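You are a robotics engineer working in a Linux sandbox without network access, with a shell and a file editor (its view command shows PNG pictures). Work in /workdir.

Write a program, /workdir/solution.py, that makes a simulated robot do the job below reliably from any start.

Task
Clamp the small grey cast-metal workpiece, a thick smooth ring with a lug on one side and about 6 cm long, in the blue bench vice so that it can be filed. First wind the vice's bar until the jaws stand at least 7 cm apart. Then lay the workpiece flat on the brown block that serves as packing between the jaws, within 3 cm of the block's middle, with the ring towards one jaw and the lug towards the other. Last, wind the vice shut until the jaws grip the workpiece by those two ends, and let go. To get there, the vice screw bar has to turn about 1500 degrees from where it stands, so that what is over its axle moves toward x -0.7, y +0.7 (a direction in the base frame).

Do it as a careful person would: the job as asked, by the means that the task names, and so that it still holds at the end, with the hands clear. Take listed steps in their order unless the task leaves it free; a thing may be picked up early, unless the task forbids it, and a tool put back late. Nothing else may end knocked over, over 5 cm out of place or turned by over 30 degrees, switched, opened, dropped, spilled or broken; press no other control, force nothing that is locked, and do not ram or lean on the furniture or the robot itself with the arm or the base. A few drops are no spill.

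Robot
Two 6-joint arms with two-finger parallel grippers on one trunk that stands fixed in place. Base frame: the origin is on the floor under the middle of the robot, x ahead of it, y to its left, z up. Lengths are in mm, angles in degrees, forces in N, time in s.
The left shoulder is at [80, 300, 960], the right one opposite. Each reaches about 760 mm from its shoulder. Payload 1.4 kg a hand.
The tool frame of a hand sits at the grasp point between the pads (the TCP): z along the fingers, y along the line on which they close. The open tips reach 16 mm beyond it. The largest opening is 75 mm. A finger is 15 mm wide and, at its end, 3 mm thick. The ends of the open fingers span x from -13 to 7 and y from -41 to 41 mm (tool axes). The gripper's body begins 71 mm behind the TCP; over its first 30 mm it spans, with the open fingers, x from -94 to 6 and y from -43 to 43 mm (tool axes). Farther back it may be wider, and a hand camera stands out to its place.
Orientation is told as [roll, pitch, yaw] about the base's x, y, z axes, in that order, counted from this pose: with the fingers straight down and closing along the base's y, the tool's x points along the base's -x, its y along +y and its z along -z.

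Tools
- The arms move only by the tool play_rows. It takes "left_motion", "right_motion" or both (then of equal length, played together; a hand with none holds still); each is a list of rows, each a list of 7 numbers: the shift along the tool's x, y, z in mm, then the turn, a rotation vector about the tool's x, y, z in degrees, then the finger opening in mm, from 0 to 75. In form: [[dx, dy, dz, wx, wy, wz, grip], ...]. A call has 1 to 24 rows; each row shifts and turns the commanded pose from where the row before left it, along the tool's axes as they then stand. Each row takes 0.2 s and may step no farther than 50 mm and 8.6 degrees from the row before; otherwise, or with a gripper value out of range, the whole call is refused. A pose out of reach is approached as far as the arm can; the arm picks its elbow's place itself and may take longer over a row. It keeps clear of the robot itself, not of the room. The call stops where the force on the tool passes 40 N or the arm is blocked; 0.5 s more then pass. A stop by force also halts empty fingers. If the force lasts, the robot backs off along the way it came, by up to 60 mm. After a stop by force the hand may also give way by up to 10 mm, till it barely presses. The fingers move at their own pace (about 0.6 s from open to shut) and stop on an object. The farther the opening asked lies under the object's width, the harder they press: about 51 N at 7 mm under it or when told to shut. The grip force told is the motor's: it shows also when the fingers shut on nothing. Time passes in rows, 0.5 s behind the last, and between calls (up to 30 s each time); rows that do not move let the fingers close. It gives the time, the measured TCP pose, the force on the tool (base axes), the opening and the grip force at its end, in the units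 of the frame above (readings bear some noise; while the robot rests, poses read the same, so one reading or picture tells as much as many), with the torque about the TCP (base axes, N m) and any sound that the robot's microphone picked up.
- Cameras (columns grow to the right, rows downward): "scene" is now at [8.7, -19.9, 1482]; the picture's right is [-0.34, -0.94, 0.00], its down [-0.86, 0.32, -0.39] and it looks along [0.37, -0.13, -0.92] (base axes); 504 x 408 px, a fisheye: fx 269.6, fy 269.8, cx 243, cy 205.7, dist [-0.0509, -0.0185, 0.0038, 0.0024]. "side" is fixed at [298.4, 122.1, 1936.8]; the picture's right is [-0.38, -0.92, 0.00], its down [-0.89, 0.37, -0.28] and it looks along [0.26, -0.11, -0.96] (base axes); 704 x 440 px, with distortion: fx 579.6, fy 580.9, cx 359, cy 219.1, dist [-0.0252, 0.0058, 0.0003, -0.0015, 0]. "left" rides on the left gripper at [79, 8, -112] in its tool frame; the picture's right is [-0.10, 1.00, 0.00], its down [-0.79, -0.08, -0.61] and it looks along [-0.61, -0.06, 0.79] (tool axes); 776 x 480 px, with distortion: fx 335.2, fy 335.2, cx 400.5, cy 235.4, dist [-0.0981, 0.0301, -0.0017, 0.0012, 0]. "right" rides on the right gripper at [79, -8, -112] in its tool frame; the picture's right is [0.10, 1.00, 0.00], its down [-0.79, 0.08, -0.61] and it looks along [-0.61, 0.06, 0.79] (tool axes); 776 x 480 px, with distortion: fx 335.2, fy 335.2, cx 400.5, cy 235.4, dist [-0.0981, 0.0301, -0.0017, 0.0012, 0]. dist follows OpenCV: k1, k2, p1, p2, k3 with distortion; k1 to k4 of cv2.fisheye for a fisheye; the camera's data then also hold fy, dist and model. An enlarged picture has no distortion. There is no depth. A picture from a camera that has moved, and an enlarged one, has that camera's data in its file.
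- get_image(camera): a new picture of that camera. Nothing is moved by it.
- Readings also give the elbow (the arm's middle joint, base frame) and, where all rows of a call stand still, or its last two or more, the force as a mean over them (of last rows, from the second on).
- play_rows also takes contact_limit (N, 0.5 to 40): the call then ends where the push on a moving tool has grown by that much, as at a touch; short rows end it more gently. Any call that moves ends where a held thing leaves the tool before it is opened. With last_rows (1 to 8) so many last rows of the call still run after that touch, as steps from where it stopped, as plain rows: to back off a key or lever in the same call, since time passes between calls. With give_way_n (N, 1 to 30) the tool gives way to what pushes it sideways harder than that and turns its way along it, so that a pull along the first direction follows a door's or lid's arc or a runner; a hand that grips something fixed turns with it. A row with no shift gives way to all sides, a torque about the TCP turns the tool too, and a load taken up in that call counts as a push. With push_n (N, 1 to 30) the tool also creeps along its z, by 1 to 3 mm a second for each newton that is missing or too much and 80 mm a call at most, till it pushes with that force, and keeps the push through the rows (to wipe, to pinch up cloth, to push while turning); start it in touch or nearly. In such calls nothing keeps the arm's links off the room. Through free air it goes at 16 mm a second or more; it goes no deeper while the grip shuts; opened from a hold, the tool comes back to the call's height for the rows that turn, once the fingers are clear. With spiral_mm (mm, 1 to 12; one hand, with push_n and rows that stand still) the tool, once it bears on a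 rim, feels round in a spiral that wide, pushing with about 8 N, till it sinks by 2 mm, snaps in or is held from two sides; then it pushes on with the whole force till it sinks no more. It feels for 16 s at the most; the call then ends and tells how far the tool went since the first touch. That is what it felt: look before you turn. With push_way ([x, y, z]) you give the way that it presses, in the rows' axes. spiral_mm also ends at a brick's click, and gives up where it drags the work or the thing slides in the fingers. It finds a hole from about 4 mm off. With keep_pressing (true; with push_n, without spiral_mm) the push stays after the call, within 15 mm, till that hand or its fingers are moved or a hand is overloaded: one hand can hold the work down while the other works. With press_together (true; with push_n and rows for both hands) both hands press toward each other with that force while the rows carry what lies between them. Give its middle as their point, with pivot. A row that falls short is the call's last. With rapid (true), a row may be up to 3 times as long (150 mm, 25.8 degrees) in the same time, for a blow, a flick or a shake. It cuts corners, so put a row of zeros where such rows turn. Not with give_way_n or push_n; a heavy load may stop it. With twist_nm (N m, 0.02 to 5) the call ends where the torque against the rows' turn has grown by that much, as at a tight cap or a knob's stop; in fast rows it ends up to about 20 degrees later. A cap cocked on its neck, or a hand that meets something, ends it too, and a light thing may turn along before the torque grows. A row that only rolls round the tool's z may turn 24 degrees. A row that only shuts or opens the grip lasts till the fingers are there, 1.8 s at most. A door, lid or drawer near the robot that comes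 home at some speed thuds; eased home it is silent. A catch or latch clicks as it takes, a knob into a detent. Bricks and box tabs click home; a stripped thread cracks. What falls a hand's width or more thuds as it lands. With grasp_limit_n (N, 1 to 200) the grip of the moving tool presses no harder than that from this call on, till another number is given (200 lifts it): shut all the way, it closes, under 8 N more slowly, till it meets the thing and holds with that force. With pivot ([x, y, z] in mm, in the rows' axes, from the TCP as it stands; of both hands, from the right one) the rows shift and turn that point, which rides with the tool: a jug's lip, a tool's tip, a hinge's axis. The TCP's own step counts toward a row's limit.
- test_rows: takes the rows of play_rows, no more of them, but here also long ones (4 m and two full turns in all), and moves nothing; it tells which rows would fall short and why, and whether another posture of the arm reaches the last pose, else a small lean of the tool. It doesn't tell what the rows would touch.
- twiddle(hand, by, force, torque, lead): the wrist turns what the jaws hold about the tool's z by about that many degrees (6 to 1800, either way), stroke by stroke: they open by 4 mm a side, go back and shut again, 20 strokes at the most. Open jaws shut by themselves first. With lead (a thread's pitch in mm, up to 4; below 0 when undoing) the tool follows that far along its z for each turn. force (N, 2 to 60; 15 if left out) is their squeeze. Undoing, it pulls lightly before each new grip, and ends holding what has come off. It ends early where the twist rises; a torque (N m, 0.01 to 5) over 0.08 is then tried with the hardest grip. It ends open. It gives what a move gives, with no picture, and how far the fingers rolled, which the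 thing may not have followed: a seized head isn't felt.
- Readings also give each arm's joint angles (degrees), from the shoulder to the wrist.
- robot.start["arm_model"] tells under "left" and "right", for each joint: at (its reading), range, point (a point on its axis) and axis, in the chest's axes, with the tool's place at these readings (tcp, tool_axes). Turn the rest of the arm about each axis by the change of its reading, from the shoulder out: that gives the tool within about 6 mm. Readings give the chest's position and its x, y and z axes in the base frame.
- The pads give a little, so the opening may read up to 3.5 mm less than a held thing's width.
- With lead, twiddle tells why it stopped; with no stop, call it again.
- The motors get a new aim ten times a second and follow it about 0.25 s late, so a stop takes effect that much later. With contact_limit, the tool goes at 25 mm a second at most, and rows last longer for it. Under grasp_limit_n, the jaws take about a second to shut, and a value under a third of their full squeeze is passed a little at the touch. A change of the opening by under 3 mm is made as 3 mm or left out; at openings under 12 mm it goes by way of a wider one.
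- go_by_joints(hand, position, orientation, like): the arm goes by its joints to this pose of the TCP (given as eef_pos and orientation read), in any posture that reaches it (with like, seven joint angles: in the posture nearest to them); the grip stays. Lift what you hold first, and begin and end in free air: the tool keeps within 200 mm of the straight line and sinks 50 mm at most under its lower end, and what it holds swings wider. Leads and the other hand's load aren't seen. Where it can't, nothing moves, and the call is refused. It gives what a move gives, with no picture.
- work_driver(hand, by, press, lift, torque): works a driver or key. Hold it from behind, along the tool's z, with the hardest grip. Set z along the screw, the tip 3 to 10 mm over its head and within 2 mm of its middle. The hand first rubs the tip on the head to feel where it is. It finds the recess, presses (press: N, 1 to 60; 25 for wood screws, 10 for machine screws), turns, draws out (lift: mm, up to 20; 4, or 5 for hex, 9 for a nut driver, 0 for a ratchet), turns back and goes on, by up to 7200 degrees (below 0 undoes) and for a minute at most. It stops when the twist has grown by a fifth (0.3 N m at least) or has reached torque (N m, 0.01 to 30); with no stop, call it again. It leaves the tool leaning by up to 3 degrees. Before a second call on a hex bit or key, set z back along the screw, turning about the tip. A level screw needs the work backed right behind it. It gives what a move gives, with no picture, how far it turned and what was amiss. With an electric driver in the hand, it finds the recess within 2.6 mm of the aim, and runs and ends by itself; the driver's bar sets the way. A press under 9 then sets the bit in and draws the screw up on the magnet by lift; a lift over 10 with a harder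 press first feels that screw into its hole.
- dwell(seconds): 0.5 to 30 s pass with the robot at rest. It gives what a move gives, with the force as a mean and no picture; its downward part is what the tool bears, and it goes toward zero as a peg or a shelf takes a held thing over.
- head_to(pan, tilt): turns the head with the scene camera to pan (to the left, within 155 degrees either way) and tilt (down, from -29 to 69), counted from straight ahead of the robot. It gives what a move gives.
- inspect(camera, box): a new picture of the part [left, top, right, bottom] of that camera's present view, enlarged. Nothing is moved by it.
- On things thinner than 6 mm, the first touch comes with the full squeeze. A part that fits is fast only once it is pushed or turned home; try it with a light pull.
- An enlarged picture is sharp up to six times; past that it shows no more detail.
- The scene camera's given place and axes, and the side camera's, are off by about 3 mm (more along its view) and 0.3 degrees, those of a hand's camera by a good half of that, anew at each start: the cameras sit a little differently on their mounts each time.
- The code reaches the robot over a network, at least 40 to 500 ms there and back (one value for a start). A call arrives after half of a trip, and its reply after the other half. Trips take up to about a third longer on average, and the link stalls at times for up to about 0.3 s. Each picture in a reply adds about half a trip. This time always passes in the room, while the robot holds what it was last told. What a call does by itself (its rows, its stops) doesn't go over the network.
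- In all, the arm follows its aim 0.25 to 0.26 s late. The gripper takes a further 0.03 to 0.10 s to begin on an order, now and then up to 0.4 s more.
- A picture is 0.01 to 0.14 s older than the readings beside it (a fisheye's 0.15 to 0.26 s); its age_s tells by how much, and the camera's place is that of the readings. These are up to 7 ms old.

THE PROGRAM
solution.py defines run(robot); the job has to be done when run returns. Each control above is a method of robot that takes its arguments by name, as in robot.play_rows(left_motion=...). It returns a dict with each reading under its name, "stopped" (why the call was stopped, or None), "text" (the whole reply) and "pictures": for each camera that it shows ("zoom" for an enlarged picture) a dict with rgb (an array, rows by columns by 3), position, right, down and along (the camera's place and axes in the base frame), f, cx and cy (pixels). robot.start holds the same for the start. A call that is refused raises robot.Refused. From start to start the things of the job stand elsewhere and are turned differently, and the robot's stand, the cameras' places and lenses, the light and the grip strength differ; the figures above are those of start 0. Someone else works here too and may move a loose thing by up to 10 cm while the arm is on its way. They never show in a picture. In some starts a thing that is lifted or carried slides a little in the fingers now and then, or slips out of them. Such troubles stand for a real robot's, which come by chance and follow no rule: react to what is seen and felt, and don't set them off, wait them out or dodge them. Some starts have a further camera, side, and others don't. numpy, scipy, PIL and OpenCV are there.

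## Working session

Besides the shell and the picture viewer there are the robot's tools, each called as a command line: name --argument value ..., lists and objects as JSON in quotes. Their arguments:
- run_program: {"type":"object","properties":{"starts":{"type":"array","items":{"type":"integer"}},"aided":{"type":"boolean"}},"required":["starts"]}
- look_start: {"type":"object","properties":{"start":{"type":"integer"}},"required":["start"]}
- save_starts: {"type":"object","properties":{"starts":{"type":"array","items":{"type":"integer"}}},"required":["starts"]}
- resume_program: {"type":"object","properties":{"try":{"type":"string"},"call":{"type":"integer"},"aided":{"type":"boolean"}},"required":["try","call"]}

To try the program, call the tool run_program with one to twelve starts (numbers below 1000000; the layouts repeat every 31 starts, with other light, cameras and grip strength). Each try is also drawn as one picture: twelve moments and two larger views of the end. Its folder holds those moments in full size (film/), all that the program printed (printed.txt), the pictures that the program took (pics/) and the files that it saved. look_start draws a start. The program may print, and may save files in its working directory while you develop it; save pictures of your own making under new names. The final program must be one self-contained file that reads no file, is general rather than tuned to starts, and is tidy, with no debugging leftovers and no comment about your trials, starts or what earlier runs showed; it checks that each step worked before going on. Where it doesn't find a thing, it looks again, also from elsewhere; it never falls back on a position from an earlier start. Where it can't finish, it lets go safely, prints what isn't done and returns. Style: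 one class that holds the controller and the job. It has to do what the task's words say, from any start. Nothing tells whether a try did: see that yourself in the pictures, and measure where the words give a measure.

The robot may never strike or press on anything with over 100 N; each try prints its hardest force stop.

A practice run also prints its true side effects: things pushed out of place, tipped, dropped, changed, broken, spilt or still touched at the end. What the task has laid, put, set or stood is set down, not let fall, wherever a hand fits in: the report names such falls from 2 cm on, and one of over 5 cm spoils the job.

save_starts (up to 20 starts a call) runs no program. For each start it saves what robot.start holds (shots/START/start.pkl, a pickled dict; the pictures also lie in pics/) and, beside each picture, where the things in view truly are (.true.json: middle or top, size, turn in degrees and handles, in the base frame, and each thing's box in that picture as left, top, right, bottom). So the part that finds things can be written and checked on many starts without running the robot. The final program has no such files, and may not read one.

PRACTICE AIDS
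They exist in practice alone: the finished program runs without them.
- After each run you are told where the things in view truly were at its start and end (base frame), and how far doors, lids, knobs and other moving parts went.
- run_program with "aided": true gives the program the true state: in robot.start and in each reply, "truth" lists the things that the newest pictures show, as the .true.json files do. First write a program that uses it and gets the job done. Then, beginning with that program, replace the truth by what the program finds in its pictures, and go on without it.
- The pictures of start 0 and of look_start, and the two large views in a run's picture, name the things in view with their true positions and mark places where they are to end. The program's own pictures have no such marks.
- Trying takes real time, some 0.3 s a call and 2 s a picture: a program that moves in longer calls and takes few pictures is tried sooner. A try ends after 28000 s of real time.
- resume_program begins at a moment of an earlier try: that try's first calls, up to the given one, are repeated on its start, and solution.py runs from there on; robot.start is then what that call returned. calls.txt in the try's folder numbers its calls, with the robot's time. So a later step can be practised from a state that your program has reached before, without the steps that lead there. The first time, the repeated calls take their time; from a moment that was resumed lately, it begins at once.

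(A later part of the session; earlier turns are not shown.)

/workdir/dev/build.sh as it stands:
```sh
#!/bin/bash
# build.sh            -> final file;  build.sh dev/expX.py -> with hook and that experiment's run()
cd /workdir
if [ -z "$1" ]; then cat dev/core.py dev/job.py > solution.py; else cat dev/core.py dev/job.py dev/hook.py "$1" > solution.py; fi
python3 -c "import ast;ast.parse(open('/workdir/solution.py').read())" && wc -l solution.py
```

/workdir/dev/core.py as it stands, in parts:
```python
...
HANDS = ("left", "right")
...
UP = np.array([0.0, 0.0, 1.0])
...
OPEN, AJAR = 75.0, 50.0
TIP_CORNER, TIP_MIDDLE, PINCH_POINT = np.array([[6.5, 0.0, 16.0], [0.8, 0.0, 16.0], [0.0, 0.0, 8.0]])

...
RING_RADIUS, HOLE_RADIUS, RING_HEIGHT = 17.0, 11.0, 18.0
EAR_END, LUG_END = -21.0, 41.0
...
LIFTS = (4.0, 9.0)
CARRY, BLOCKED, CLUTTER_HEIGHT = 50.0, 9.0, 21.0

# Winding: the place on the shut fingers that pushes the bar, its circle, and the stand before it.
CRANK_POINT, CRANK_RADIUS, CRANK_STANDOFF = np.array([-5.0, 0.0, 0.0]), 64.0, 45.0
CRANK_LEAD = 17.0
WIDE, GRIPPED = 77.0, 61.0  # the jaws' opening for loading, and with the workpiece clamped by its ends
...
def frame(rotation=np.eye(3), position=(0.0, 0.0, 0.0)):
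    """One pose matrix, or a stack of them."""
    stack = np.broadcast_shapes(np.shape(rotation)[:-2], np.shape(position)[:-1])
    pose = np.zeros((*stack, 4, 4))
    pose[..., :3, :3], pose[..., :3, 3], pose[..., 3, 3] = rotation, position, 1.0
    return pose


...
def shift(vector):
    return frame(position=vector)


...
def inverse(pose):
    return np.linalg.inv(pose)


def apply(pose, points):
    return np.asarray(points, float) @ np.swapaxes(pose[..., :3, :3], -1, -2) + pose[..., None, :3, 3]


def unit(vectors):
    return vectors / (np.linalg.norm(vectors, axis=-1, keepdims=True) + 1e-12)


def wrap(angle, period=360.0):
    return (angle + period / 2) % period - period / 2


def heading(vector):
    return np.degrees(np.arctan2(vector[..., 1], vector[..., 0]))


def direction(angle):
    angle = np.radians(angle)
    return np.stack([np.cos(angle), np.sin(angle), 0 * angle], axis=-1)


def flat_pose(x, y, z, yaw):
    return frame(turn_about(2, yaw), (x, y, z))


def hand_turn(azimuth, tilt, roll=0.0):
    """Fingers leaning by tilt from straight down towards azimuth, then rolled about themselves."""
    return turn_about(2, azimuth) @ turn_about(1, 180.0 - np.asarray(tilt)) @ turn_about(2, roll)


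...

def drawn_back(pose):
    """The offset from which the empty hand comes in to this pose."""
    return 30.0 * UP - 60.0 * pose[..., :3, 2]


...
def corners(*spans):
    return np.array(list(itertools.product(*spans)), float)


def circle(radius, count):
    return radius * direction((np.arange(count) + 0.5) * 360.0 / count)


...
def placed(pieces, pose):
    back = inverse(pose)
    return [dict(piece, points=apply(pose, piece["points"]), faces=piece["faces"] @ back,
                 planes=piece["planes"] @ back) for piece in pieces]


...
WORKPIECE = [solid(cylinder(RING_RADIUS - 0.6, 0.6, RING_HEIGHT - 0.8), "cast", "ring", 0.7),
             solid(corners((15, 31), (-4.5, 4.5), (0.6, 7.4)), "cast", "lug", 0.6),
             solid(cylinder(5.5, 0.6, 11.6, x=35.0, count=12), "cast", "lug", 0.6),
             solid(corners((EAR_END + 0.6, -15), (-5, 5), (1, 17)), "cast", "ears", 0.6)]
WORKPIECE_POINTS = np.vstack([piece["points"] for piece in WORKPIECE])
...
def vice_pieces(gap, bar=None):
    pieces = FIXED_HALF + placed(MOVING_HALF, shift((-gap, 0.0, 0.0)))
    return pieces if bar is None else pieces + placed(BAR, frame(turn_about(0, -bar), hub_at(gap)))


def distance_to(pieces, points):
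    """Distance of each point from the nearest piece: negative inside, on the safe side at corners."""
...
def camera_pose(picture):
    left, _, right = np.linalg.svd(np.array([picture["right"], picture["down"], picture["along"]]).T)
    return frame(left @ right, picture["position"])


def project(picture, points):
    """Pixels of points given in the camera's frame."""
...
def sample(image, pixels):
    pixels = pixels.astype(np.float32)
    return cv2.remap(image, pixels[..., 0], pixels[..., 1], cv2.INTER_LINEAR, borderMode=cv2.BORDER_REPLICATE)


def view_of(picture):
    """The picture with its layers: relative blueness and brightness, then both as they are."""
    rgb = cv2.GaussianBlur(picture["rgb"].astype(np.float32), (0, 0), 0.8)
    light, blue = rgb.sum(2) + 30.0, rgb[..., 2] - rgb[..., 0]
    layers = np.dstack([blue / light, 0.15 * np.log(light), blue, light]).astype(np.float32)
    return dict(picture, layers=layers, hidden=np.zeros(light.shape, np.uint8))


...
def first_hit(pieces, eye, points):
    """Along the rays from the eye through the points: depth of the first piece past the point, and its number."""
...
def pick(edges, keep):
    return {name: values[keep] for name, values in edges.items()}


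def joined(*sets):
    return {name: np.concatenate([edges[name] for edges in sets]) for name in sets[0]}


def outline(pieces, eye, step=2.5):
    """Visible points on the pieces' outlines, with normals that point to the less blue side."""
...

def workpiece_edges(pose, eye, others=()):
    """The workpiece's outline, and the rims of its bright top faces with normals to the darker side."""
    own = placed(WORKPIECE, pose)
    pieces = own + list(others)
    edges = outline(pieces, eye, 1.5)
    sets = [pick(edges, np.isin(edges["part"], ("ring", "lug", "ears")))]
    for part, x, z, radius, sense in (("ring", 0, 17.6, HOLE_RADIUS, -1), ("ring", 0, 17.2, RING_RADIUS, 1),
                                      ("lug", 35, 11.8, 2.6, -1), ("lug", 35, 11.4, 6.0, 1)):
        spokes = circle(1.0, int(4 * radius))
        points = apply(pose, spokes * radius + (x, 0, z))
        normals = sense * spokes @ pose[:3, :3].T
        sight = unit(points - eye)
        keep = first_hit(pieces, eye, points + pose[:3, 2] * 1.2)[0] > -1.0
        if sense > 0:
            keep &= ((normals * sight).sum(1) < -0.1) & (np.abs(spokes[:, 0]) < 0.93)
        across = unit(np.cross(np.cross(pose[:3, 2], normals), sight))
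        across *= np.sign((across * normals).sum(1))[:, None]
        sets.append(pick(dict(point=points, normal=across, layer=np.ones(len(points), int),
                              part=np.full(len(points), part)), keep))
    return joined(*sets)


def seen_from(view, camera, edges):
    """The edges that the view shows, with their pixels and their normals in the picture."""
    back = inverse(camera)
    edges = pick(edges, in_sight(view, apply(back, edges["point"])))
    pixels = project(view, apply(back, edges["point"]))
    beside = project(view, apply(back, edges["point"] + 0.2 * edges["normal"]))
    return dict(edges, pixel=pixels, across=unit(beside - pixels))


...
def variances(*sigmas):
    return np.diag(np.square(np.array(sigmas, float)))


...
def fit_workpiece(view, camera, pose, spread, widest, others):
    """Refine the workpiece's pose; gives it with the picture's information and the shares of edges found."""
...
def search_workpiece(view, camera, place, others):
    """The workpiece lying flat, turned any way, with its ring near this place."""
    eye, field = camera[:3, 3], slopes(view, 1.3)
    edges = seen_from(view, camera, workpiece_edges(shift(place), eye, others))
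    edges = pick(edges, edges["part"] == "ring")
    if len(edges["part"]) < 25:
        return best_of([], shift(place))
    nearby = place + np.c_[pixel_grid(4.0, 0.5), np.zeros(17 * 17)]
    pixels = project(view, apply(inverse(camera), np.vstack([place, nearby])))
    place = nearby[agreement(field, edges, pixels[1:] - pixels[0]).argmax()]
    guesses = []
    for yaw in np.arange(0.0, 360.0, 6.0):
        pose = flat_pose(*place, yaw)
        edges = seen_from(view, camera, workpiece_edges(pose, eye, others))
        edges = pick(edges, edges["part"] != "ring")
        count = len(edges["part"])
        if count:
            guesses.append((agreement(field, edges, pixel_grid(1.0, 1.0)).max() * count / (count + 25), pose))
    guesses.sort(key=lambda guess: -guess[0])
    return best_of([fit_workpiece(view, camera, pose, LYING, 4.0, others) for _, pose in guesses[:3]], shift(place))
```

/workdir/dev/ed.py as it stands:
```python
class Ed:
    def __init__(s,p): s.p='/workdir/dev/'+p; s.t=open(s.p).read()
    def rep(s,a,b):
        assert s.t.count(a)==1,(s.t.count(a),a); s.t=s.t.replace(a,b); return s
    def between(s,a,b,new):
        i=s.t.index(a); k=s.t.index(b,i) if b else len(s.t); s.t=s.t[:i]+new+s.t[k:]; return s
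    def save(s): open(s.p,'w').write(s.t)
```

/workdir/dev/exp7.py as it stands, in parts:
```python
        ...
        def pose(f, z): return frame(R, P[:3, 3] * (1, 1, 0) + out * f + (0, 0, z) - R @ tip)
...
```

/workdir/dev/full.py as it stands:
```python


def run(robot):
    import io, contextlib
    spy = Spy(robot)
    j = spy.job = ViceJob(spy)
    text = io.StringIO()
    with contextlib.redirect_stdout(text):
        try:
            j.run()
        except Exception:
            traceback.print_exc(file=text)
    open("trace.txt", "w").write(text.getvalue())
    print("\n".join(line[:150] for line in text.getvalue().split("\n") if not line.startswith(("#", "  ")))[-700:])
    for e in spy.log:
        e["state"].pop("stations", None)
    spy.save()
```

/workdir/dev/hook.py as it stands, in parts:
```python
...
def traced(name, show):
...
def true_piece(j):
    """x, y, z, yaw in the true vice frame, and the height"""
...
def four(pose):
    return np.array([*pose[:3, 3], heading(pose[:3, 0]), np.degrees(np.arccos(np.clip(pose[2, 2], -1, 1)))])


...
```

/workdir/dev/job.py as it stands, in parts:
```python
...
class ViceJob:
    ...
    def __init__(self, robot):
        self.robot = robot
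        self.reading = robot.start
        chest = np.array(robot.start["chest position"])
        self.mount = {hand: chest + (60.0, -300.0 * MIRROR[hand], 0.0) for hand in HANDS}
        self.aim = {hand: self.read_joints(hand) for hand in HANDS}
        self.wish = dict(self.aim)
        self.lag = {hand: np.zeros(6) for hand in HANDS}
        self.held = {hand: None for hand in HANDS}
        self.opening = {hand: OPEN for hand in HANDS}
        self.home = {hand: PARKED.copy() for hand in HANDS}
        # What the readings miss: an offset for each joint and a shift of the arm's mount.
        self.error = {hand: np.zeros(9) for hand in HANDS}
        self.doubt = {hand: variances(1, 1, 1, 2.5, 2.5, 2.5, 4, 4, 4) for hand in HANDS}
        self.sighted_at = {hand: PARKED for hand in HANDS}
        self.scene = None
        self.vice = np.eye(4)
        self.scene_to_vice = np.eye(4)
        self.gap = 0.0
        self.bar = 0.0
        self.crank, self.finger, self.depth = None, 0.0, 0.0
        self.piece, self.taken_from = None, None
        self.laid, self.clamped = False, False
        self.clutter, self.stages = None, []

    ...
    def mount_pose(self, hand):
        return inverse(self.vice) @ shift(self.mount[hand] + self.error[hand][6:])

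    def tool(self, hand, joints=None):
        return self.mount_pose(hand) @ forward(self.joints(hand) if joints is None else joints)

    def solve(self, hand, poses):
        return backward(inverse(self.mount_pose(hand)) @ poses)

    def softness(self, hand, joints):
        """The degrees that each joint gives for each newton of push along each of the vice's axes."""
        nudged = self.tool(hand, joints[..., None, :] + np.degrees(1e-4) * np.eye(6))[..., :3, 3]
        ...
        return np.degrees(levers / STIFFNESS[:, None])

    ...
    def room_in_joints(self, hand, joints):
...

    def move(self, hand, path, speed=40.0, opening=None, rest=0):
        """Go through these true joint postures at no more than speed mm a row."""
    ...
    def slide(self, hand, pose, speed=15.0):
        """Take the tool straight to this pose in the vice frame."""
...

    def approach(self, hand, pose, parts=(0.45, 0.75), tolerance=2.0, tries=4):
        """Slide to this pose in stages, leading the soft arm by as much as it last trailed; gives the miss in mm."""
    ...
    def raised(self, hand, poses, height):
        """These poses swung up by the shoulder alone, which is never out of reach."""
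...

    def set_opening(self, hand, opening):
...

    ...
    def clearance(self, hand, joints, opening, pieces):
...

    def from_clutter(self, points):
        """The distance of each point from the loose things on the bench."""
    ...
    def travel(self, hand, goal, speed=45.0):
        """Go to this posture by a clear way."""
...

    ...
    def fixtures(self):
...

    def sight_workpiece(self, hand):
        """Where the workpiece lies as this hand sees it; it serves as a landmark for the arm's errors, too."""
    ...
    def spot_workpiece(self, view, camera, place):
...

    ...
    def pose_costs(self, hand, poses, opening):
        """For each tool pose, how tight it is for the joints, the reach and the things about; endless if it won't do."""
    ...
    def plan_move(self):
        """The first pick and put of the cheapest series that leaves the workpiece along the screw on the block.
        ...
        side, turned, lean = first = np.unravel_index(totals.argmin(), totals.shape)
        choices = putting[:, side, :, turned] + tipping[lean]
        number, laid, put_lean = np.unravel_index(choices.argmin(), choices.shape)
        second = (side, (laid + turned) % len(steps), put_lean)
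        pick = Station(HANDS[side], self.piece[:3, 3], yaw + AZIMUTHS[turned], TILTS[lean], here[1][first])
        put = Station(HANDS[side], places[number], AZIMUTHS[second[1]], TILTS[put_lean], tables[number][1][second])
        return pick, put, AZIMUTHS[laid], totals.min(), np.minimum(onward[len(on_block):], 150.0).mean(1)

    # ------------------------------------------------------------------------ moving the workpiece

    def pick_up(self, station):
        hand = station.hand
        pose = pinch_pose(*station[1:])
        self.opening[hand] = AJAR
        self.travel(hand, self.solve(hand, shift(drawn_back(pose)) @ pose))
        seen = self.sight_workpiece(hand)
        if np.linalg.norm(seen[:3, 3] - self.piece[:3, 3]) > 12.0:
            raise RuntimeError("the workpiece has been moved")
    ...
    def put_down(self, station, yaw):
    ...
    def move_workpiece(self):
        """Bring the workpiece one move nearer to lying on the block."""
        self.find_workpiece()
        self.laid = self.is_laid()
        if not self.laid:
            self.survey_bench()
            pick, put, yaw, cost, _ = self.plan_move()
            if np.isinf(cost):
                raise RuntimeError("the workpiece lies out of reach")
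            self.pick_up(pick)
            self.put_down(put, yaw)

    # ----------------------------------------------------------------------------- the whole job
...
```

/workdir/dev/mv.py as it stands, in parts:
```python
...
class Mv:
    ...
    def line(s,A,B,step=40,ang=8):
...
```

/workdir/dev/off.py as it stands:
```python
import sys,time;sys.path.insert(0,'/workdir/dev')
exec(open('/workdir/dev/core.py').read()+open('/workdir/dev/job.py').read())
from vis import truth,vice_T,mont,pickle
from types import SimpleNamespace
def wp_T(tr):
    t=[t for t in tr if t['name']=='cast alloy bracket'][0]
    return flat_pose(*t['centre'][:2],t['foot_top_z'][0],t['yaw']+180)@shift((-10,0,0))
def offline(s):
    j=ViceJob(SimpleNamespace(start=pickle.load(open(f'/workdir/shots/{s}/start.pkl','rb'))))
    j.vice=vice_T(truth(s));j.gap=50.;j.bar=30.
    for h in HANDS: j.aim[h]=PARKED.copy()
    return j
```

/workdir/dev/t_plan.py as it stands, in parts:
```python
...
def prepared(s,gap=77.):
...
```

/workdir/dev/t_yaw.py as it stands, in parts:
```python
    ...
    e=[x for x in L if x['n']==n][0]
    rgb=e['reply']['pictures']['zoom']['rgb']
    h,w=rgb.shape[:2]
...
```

View /workdir/v/yaw.png

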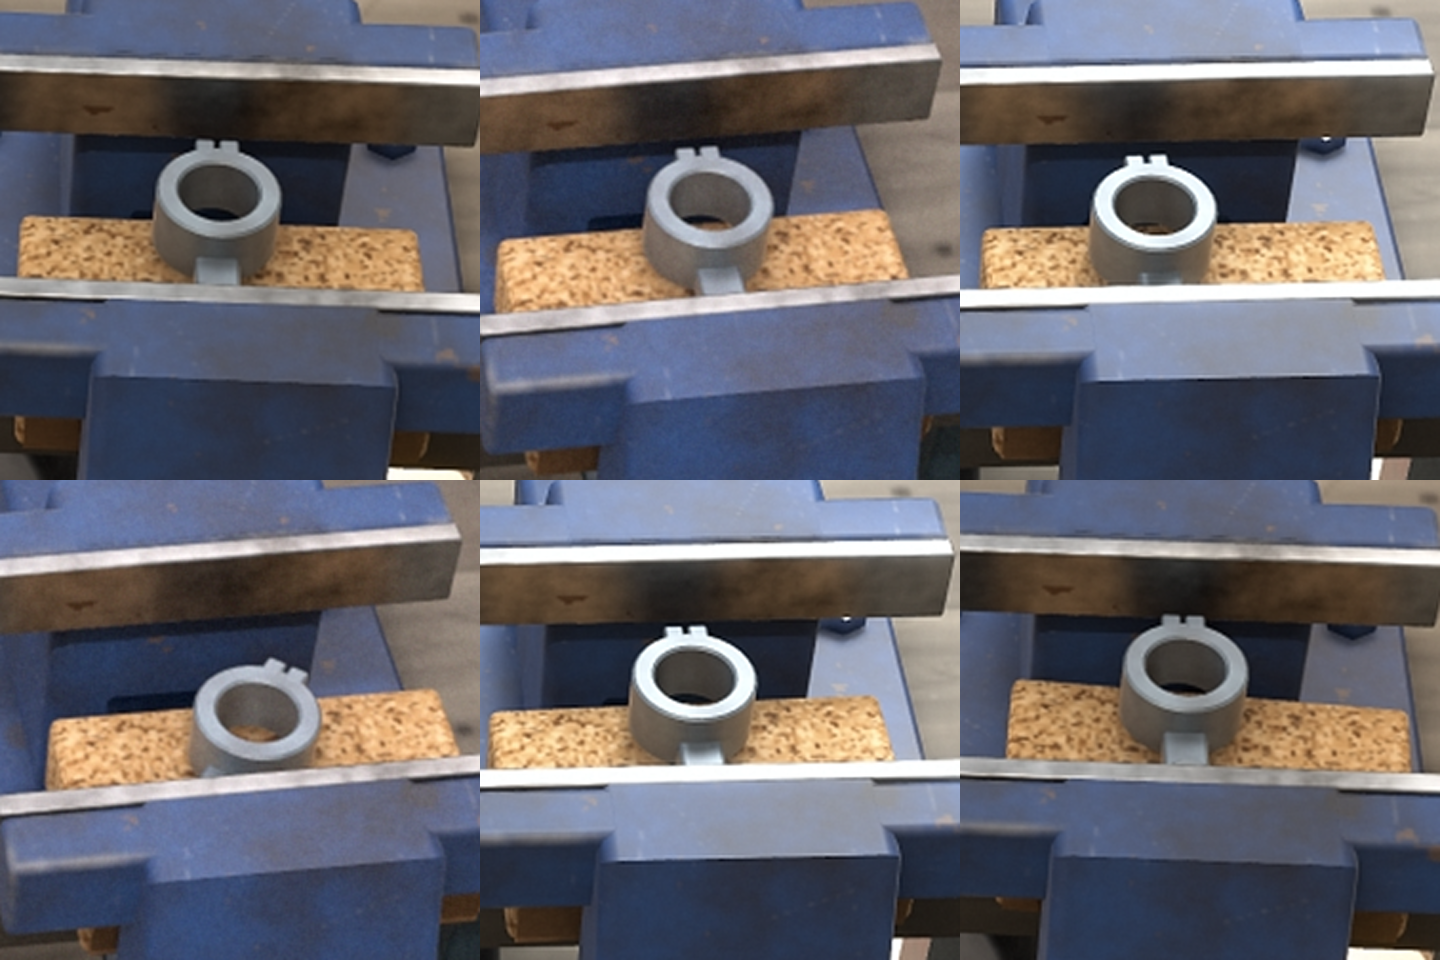

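```bash
cd /workdir/dev && cat > mk_set.py <<'EOF'
from off import *
import glob,re
out=[]
for f in sorted(glob.glob('/workdir/runs/0*/trace.txt')):
    run=f.split('/')[-2]
    if int(run[:3])<12: continue
    ns=[(int(m.group(1)),m.group(2)) for m in re.finditer(r'#(\d+) t=\d+ find_workpiece:.*true, (\[.*\])',open(f).read())]
    L={e['n']:e for e in pickle.load(open(f.replace('trace.txt','log.pkl'),'rb'))}
    for n,t in ns:
        e=L[n]
        if e['name']!='inspect': continue
        st=e['state'];pic=e['reply']['pictures']['zoom']
        out.append(dict(run=run,n=n,pic=pic,cam=st['scene_to_vice']@camera_pose(pic),gap=st['gap'],bar=st['bar'],true=np.array(eval(t)),last=st['piece']))
pickle.dump(out,open('set.pkl','wb'));print(len(out),sum(o['true'][2]>50 for o in out))
EOF
cat > t_set.py <<'EOF'
from off import *
from multiprocessing import Pool
np.set_printoptions(precision=1,suppress=True,linewidth=200)
S=pickle.load(open('set.pkl','rb'))
def one(o):
    j=offline(1);j.gap=o['gap'];j.bar=o['bar'];t=o['true']
    place=np.array([-j.gap/2,0,92.]) if t[2]>50 else np.array([*t[:2],0.])+(20,-15,0)
    seen=j.spot_workpiece(view_of(o['pic']),o['cam'],place)
    d=np.array([*(seen.pose[:3,3]-t[:3]),wrap(heading(seen.pose[:3,0])-t[3])])
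    return o['run'],o['n'],t[:4],d,round(seen.ring,2),round(seen.lug,2)
if __name__=='__main__':
    R=Pool(8).map(one,S)
    for r in R:
        if abs(r[3][3])>2.5 or r[5]<0.65 or r[4]<0.75 or len(sys.argv)>1: print(*r)
    d=np.array([r[3] for r in R]);print(len(R),'median',np.median(d,0),'mad',np.median(np.abs(d),0),'bad',(np.abs(d[:,3])>5).sum())
EOF
export OMP_NUM_THREADS=1; nproc; python3 mk_set.py; time python3 t_set.py
```

```text
1
51 24
016_start10 62 [ -33.9    9.2   92.  -179. ] [  1.4  -0.    0.  135.9] 0.91 0.56
016_start10 124 [ -30.9    4.2   92.  -179. ] [ 1.8 -0.8  0.  10.2] 0.92 0.55
016_start10 145 [-30.    2.3  92.  170. ] [ 1.7 -0.1  0.  18.9] 0.92 0.6
016_start12 63 [-31.8  -0.2  92.  179. ] [   1.4   -1.     0.  -167.3] 0.88 0.67
016_start12 90 [-33.8  -3.2  92.  179. ] [   1.3   -0.1    0.  -143.3] 0.88 0.67
016_start12 109 [-43.   -5.2  92.  142. ] [  0.7  -1.    0.  169. ] 0.95 0.52
016_start12 137 [-42.4  -3.7  92.  138. ] [ 1.7 -1.4 -0.  -2.3] 0.94 0.6
016_start12 155 [ -28.9   -1.5   92.  -177. ] [ 1.  -0.7  0.   3.1] 0.92 0.7
016_start9 63 [-29.8   1.8  92.  179. ] [   1.8   -0.     0.  -158. ] 0.87 0.61
016_start9 92 [-31.9  -1.   92.  174. ] [   2.    -0.3    0.  -160.8] 0.92 0.75
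016_start9 111 [-38.6  -0.9  92.  157. ] [ 1.2 -0.6 -0.  -1.5] 0.97 0.55
016_start9 130 [-28.8  -1.   92.  180. ] [   1.2   -0.6    0.  -157.4] 0.88 0.85
016_start9 162 [-27.8  -3.7  92.  176. ] [ 1.1  0.   0.  19.8] 0.88 0.7
51 median [ 1.4 -0.1  0.  -0.1] mad [1.5 0.6 0.  0.4] bad 10
real	1m5.727s
user	2m7.721s
sys	0m0.667s
```

```bash
cd /workdir/dev && cat > t_ear.py <<'EOF'
from off import *
S=pickle.load(open('set.pkl','rb'))
tiles=[]
for o in S:
    if (o['run'],o['n']) in [('016_start10',62),('016_start9',63),('016_start12',109),('016_start9',42),('016_start12',41),('016_start10',42)]:
        t=o['true'];view=view_of(o['pic']);j=offline(1);j.gap=o['gap'];j.bar=o['bar']
        s=fit_workpiece(view,o['cam'],flat_pose(t[0]+1.4,t[1],t[2],t[3]),variances(3,3,.01,.01,.01,.01),4.0,j.fixtures())
        span=np.arange(-30,30,0.125);X,Y=np.meshgrid(span,span)
        P=np.stack([X,Y,0*X+18],-1)
        im=sample(o['pic']['rgb'],project(view,apply(inverse(o['cam'])@s.pose,P)))
        im=np.ascontiguousarray(im)
        for x in(-21,-17): cv2.line(im,(int((x+30)*8),0),(int((x+30)*8),150),(255,0,0),1)
        for y in(-5,-1,1,5): cv2.line(im,(0,int((y+30)*8)),(50,int((y+30)*8)),(0,255,0),1)
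        tiles.append(im)
cv2.imwrite('/workdir/v/ear.png',np.vstack([np.hstack(tiles[:3]),np.hstack(tiles[3:])])[...,::-1])
EOF
export OMP_NUM_THREADS=1; python3 t_ear.py
```

```text
(no output)
```

View /workdir/v/ear.png

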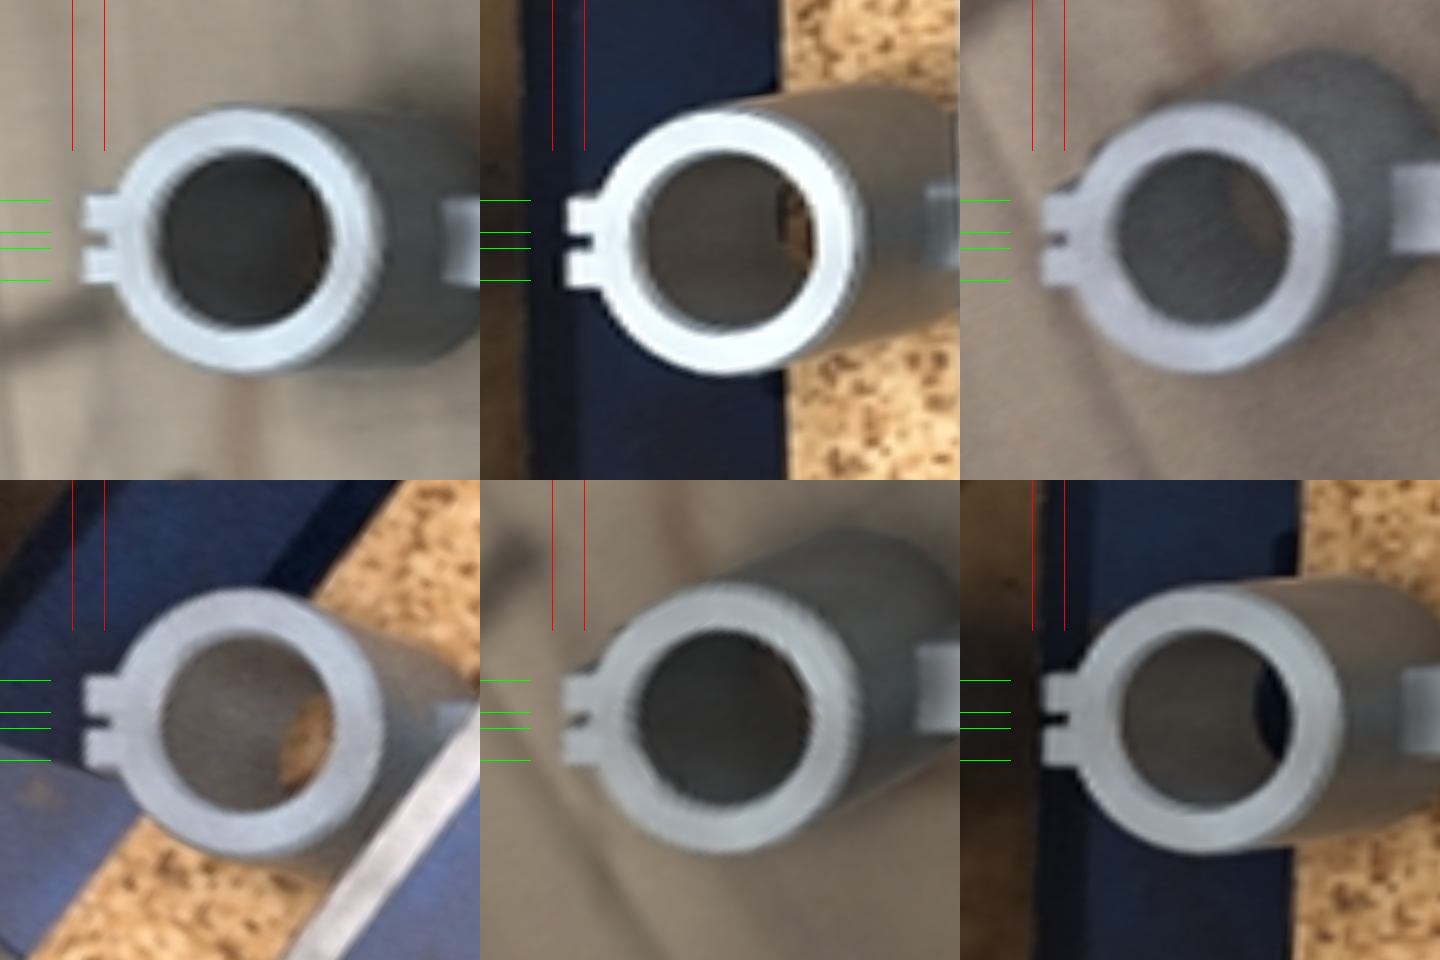

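```bash
cd /workdir/dev && python3 - <<'EOF'
from ed import Ed
e=Ed('core.py')
e.between('def workpiece_edges','def seen_from','''def workpiece_rims():
    """Points round the bright top faces, normals to the darker side, part, and whether a wall must show below."""
    rims = []
    for part, x, z, radius, sense in (("ring", 0, 17.6, HOLE_RADIUS, -1), ("ring", 0, 17.2, RING_RADIUS, 1),
                                      ("lug", 35, 11.8, 2.6, -1), ("lug", 35, 11.4, 6.0, 1)):
        rims += [(radius * out + (x, 0, z), sense * out, part, sense > 0)
                 for out in circle(1.0, int(4 * radius)) if sense < 0 or abs(out[0]) < 0.93]
    for side, along in itertools.product((-1, 1), np.linspace(0.0, 1.0, 4)):
        rims += [((EAR_END + 0.3, side * (1.8 + 3.0 * along), 16.5), (-1, 0, 0), "ears", False)]
        rims += [((EAR_END + 1.0 + 2.0 * along, side * y, 16.5), (0, side * sense, 0), "ears", False)
                 for y, sense in ((5.6, 1), (0.9, -1))]
    return [np.array(column) for column in zip(*rims)]


WORKPIECE_RIMS = workpiece_rims()


def workpiece_edges(pose, eye, others=()):
    """The workpiece's outline, and the rims of its top faces, as far as they can be seen."""
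    pieces = placed(WORKPIECE, pose) + list(others)
    edges = outline(pieces, eye, 1.5)
    points, normals, parts, walled = WORKPIECE_RIMS
    points, normals = apply(pose, points), normals @ pose[:3, :3].T
    sight = unit(points - eye)
    shown = first_hit(pieces, eye, points + pose[:3, 2] * 1.5)[0] > -1.0
    across = unit(np.cross(np.cross(pose[:3, 2], normals), sight))
    across *= np.sign((across * normals).sum(1))[:, None]
    rims = dict(point=points, normal=across, layer=np.ones(len(points), int), part=parts)
    return joined(pick(edges, np.isin(edges["part"], ("ring", "lug"))),
                  pick(rims, shown & ~(walled & ((normals * sight).sum(1) > -0.1))))


''')
e.rep('''        if count:
            guesses''','''        if count and distance_to(others, apply(pose, WORKPIECE_POINTS)).min() > -4.0:
            guesses''')
e.save()
EOF
sed -i 's/Pool(8)/Pool(4)/' t_set.py; export OMP_NUM_THREADS=1; time python3 t_set.py
```

```text
51 median [ 1.5 -0.1  0.  -0.3] mad [1.6 0.5 0.  0.6] bad 0
real	0m56.398s
user	1m47.756s
sys	0m0.462s
```

```bash
cd /workdir/dev && cat > t_hook.py <<'EOF'
from t_plan import *
np.set_printoptions(precision=1,suppress=True,linewidth=200)
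TIPS=corners((-5,6.5),(-3,3),(16,))
for s in (4,5,17,21,23):
    j=prepared(s);print(s,j.piece[:3,3],heading(j.piece[:3,0]))
    for hand in HANDS:
        out=unit((j.piece[:3,3]-j.mount_pose(hand)[:3,3])*(1,1,0));az=heading(out)
        G=corners(np.arange(-40,41,4),np.arange(30,77,2),np.arange(-105,106,15))
        R=hand_turn(az+G[:,0],G[:,1],G[:,2])
        tip=TIPS[(R@TIPS.T)[:,2].argmin(1)]
        keel=unit(np.c_[np.where(tip[:,0]<0,-10/12,0),np.sign(tip[:,1])/3,-np.ones(len(G))])
        slope=np.degrees(np.arcsin((R@keel[:,:,None])[:,2,0]))
        for f in (-9,-6,-3,0):
            depth=np.clip(np.tan(np.radians(slope))*(f+11),0,8)
            P=frame(R,j.piece[:3,3]+out*f+np.outer(18-depth,UP)-(R@tip[:,:,None])[...,0])
            J=j.solve(hand,P);ok=j.room_in_joints(hand,J)>0.01
            if not ok.any(): continue
            cl=np.full(len(G),-99.);cl[ok]=j.clearance(hand,J[ok],0.,j.fixtures())
            for need in (2,6):
                sc=np.where(cl>need,slope,-99);k=sc.argmax()
                if sc[k]>-99: print('   ',hand,'az %.0f'%az,'f',f,'need',need,G[k],'slope %.1f clear %.1f'%(slope[k],cl[k]),'elbow %.0f'%J[k,2])
EOF
export OMP_NUM_THREADS=1; time python3 t_hook.py
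```

```text
4 [215.7 163.4   0. ] -131.99999999999997
    left az -15 f -9 need 2 [ 16.  66. -90.] slope 5.6 clear 9.8 elbow 27
    left az -15 f -9 need 6 [ 16.  66. -90.] slope 5.6 clear 9.8 elbow 27
    left az -15 f -6 need 2 [-24.  68.  90.] slope 3.6 clear 7.0 elbow 24
    left az -15 f -6 need 6 [-24.  68.  90.] slope 3.6 clear 7.0 elbow 24
    left az -15 f -3 need 2 [-16.  68.  90.] slope 3.6 clear 6.8 elbow 23
    left az -15 f -3 need 6 [-16.  68.  90.] slope 3.6 clear 6.8 elbow 23
    left az -15 f 0 need 2 [-20.  70.  90.] slope 1.6 clear 3.6 elbow 23
5 [175.7 208.8   0. ] -117.99999999999999
    left az -12 f -9 need 2 [-12.  66.  90.] slope 5.6 clear 9.8 elbow 28
    left az -12 f -9 need 6 [-12.  66.  90.] slope 5.6 clear 9.8 elbow 28
    left az -12 f -6 need 2 [-12.  66.  90.] slope 5.6 clear 9.5 elbow 22
    left az -12 f -6 need 6 [-12.  66.  90.] slope 5.6 clear 9.5 elbow 22
    left az -12 f -3 need 2 [-20.  68.  90.] slope 3.6 clear 6.8 elbow 24
    left az -12 f -3 need 6 [-20.  68.  90.] slope 3.6 clear 6.8 elbow 24
    left az -12 f 0 need 2 [-20.  70.  90.] slope 1.6 clear 4.3 elbow 26
17 [192.6 127.2   0. ] 128.0
    left az -52 f -9 need 2 [-12.  56.   0.] slope 32.0 clear 14.6 elbow 24
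    left az -52 f -9 need 6 [-12.  56.   0.] slope 32.0 clear 14.6 elbow 24
    left az -52 f -6 need 2 [-8. 56.  0.] slope 32.0 clear 12.7 elbow 24
    left az -52 f -6 need 6 [-8. 56.  0.] slope 32.0 clear 12.7 elbow 24
    left az -52 f -3 need 2 [ 0. 56.  0.] slope 32.0 clear 10.8 elbow 23
    left az -52 f -3 need 6 [ 0. 56.  0.] slope 32.0 clear 10.8 elbow 23
    left az -52 f 0 need 2 [-12.  58.   0.] slope 30.2 clear 3.9 elbow 23
    left az -52 f 0 need 6 [-16.  58.  15.] slope 25.7 clear 9.7 elbow 27
21 [171.9 218.8   0. ] -100.99999999999999
    left az -17 f -9 need 2 [-8. 50.  0.] slope 37.6 clear 10.0 elbow 23
    left az -17 f -9 need 6 [-8. 50.  0.] slope 37.6 clear 10.0 elbow 23
    left az -17 f -6 need 2 [ 0. 50.  0.] slope 37.6 clear 10.6 elbow 22
    left az -17 f -6 need 6 [ 0. 50.  0.] slope 37.6 clear 10.6 elbow 22
    left az -17 f -3 need 2 [ 0. 52.  0.] slope 35.7 clear 3.4 elbow 33
    left az -17 f -3 need 6 [ 8. 52.  0.] slope 35.7 clear 7.0 elbow 31
    left az -17 f 0 need 2 [ 8. 52.  0.] slope 35.7 clear 2.9 elbow 27
    left az -17 f 0 need 6 [20. 54.  0.] slope 33.9 clear 7.8 elbow 26
23 [ 98.9 102.8   0. ] 25.0
    left az -19 f -9 need 2 [-8. 46.  0.] slope 41.2 clear 16.6 elbow 23
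    left az -19 f -9 need 6 [-8. 46.  0.] slope 41.2 clear 16.6 elbow 23
    left az -19 f -6 need 2 [ 0. 46.  0.] slope 41.2 clear 7.7 elbow 22
    left az -19 f -6 need 6 [ 0. 46.  0.] slope 41.2 clear 7.7 elbow 22
    left az -19 f -3 need 2 [-12.  48.   0.] slope 39.4 clear 14.4 elbow 27
    left az -19 f -3 need 6 [-12.  48.   0.] slope 39.4 clear 14.4 elbow 27
    left az -19 f 0 need 2 [-8. 48.  0.] slope 39.4 clear 13.0 elbow 26
    left az -19 f 0 need 6 [-8. 48.  0.] slope 39.4 clear 13.0 elbow 26
real	0m3.124s
user	0m2.693s
sys	0m0.424s
```

```bash
cd /workdir/dev && python3 - <<'EOF'
from ed import Ed
e=Ed('core.py')
e.rep('''TIP_CORNER, TIP_MIDDLE, PINCH_POINT = np.array([[6.5, 0.0, 16.0], [0.8, 0.0, 16.0], [0.0, 0.0, 8.0]])''',
'''TIP_CORNER, PINCH_POINT = np.array([[6.5, 0.0, 16.0], [0.0, 0.0, 8.0]])''')
e.rep('''def drawn_back(pose):''','''def hook_pose(place, azimuth, tilt, roll):
    """The shut fingertips in the hole of a ring at this place, and the slope of the edge that rests on its rim."""
    rotation, side = hand_turn(azimuth, tilt, roll), -np.sign(roll)[..., None] * np.eye(3)[1]
    rise = (rotation[..., 2, :] * unit(side / 3.0 - UP)).sum(-1)
    depth = np.clip(0.8 * rise * (HOLE_RADIUS - HOOK_SHORT), 0.0, None)
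    tip = place - HOOK_SHORT * direction(azimuth) + np.multiply.outer(RING_HEIGHT - depth, UP)
    return frame(rotation, tip - (rotation @ (TIP_CORNER + 3.0 * side)[..., None])[..., 0]), np.degrees(np.arcsin(rise))


def drawn_back(pose):''')
e.rep('''CARRY, BLOCKED, CLUTTER_HEIGHT = 50.0, 9.0, 21.0
''','''CARRY, BLOCKED, CLUTTER_HEIGHT = 50.0, 9.0, 21.0

# Dragging: how far short of the ring's middle the fingertips go into its hole, and their press in N.
HOOK_SHORT, HOOK_PRESS = 3.0, 4.0
''')
e.save()
e=Ed('job.py')
e.rep('''    # ------------------------------------------------------------------------ moving the workpiece
''','''    def plan_drag(self, stage_costs):
        """The hand and its poses for drawing the ring towards a free place from which it is easily pinched."""
        place, best = self.piece[:3, 3], (np.inf, None, None)
        hand = min(HANDS, key=lambda hand: np.linalg.norm(place - self.mount_pose(hand)[:3, 3]))
        outward = heading(place - self.mount_pose(hand)[:3, 3])
        aside, tilts, rolls = corners(range(-40, 41, 4), range(30, 75, 2), range(-90, 91, 15)).T
        poses, slope = hook_pose(place, outward + aside, tilts, rolls)
        costs = 0.3 * self.pose_costs(hand, poses, 0.0) - np.sqrt(np.clip(slope, 0.0, 45.0)) * 4.0 + np.abs(aside) / 20.0
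        hooks = [hook for hook in np.argsort(costs)[:12] if np.isfinite(costs[hook])]
        for hook, (stage, stage_cost) in itertools.product(hooks, zip(self.stages, stage_costs)):
            way = np.linspace(0.0, 1.0, 12)[:, None] * (stage - place) * (1, 1, 0)
            room = np.minimum(distance_to(vice_pieces(self.gap), place + way + 9.0 * UP), self.from_clutter(place + way))
            free = (room > min(room[0], RING_RADIUS + 5.0) - 1.0) & np.isfinite(self.pose_costs(hand, shift(way) @ poses[hook], 0.0))
            way = way[np.cumprod(free) > 0]
            askew = wrap(heading(place - stage) - outward - aside[hook]) / (20.0 + slope[hook])
            cost = costs[hook] + stage_cost + 0.3 * np.linalg.norm(stage - place - way[-1]) + 5.0 * askew**2
            if np.linalg.norm(way[-1]) > 20.0 and cost < best[0]:
                best = (cost, poses[hook], way)
        if best[1] is None:
            raise RuntimeError("the workpiece lies out of reach")
        return hand, best[1], best[2]

    # ------------------------------------------------------------------------ moving the workpiece

    def drag(self, hand, pose, way):
        """Set the shut fingertips into the ring's hole, lean on its rim and draw it along the bench."""
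        self.set_opening(hand, 0.0)
        self.travel(hand, self.solve(hand, shift(40.0 * UP - 70.0 * unit(pose[:3, 2] * (1, 1, 0))) @ pose))
        seen = self.sight_workpiece(hand)
        pose = shift(seen[:3, 3] - self.piece[:3, 3]) @ pose
        self.approach(hand, self.raised(hand, pose, 14.0))
        joints = self.solve(hand, shift(way) @ pose)
        press = self.softness(hand, joints) @ (-HOOK_PRESS * UP)
        self.move(hand, joints[0], 5.0)
        self.move(hand, joints[0] + press[0], 5.0, rest=2)
        self.move(hand, joints + press, 7.0)
        self.move(hand, joints[-1], 9.0)
        self.lag[hand] = np.zeros(6)
        self.slide(hand, self.raised(hand, self.tool(hand), CARRY), 9.0)
        self.piece = shift(way[-1]) @ self.piece
''')
e.rep('''            pick, put, yaw, cost, _ = self.plan_move()
            if np.isinf(cost):
                raise RuntimeError("the workpiece lies out of reach")
            self.pick_up(pick)
            self.put_down(put, yaw)
''','''            pick, put, yaw, cost, stage_costs = self.plan_move()
            if np.isinf(cost):
                self.drag(*self.plan_drag(stage_costs))
            else:
                self.pick_up(pick)
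                self.put_down(put, yaw)
''')
e.save()
EOF
cat > t_drag.py <<'EOF'
from t_plan import *
np.set_printoptions(precision=1,suppress=True,linewidth=200)
for s in [int(a) for a in sys.argv[1:]] or (4,5,17,21,23):
    j=prepared(s)
    for k in range(3):
        r=j.plan_move();print(s,j.piece[:3,3],'cost',r[3])
        if np.isfinite(r[3]): break
        t=time.time();hand,pose,way=j.plan_drag(r[4])
        print('   ',hand,'az %.0f tilt %.0f'%(heading(pose[:3,2]),np.degrees(np.arccos(-pose[2,2]))),'x',pose[:3,0],'way',way[-1],'%.0f'%heading(-way[-1]),j.solve(hand,pose),j.clearance(hand,j.solve(hand,pose),0,j.fixtures()),'%.1fs'%(time.time()-t))
        j.piece=shift(way[-1])@j.piece
EOF
export OMP_NUM_THREADS=1; time python3 t_drag.py
```

```text
4 [215.7 163.4   0. ] cost inf
    left az -23 tilt 70 x [ 0.4  0.9 -0. ] way [-179.7   26.6    0. ] -8 [-17.8  82.1  26.1   1.8   5.2  91.9] 4.434561252593994 0.2s
4 [ 36. 190.   0.] cost 24.958822985358577
5 [175.7 208.8   0. ] cost inf
    left az -16 tilt 70 x [ 0.3  1.  -0. ] way [-115.7  -58.8    0. ] 27 [-15.6  84.2  22.    3.8   0.3  90.1] 4.434561252593994 0.3s
5 [ 60. 150.   0.] cost inf
    left az -23 tilt 52 x [-0.6  0.2 -0.8] way [-28.  28.   0.] -45 [-18.   64.1  38.7  25.3   3.8   3. ] 17.05976676940918 0.4s
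5 [ 32. 178.   0.] cost 55.42580711619703
17 [192.6 127.2   0. ] cost inf
    left az -52 tilt 58 x [-0.3  0.4 -0.8] way [-35.8  21.4   0. ] -31 [-7.3 68.  35.3 18.8  0.   0. ] 6.946697235107422 0.3s
17 [156.7 148.6   0. ] cost 54.51549813998714
21 [171.9 218.8   0. ] cost inf
    left az -13 tilt 52 x [-0.6  0.1 -0.8] way [-147.9  -16.8    0. ] 6 [-17.8  67.6  31.7  28.7  -3.8  -3. ] 7.405032899452202 0.4s
21 [ 24. 202.   0.] cost 36.01001892523355
23 [ 98.9 102.8   0. ] cost inf
    left az -27 tilt 50 x [-0.6  0.3 -0.8] way [-74.9  85.2   0. ] -49 [-17.3  62.6  40.1  27.6   7.3   6.2] 15.294822692871094 0.4s
23 [ 24. 188.   0.] cost 22.077898466630813
real	0m8.644s
user	0m8.395s
sys	0m0.260s
```

```bash
cd /workdir && cat >> dev/hook.py <<'EOF'
traced("drag", lambda j, r, hand, pose, way: (hand, way[-1], four(j.piece), "true", true_piece(j)))
EOF
dev/build.sh dev/full.py
```

```text
1604 solution.py
```

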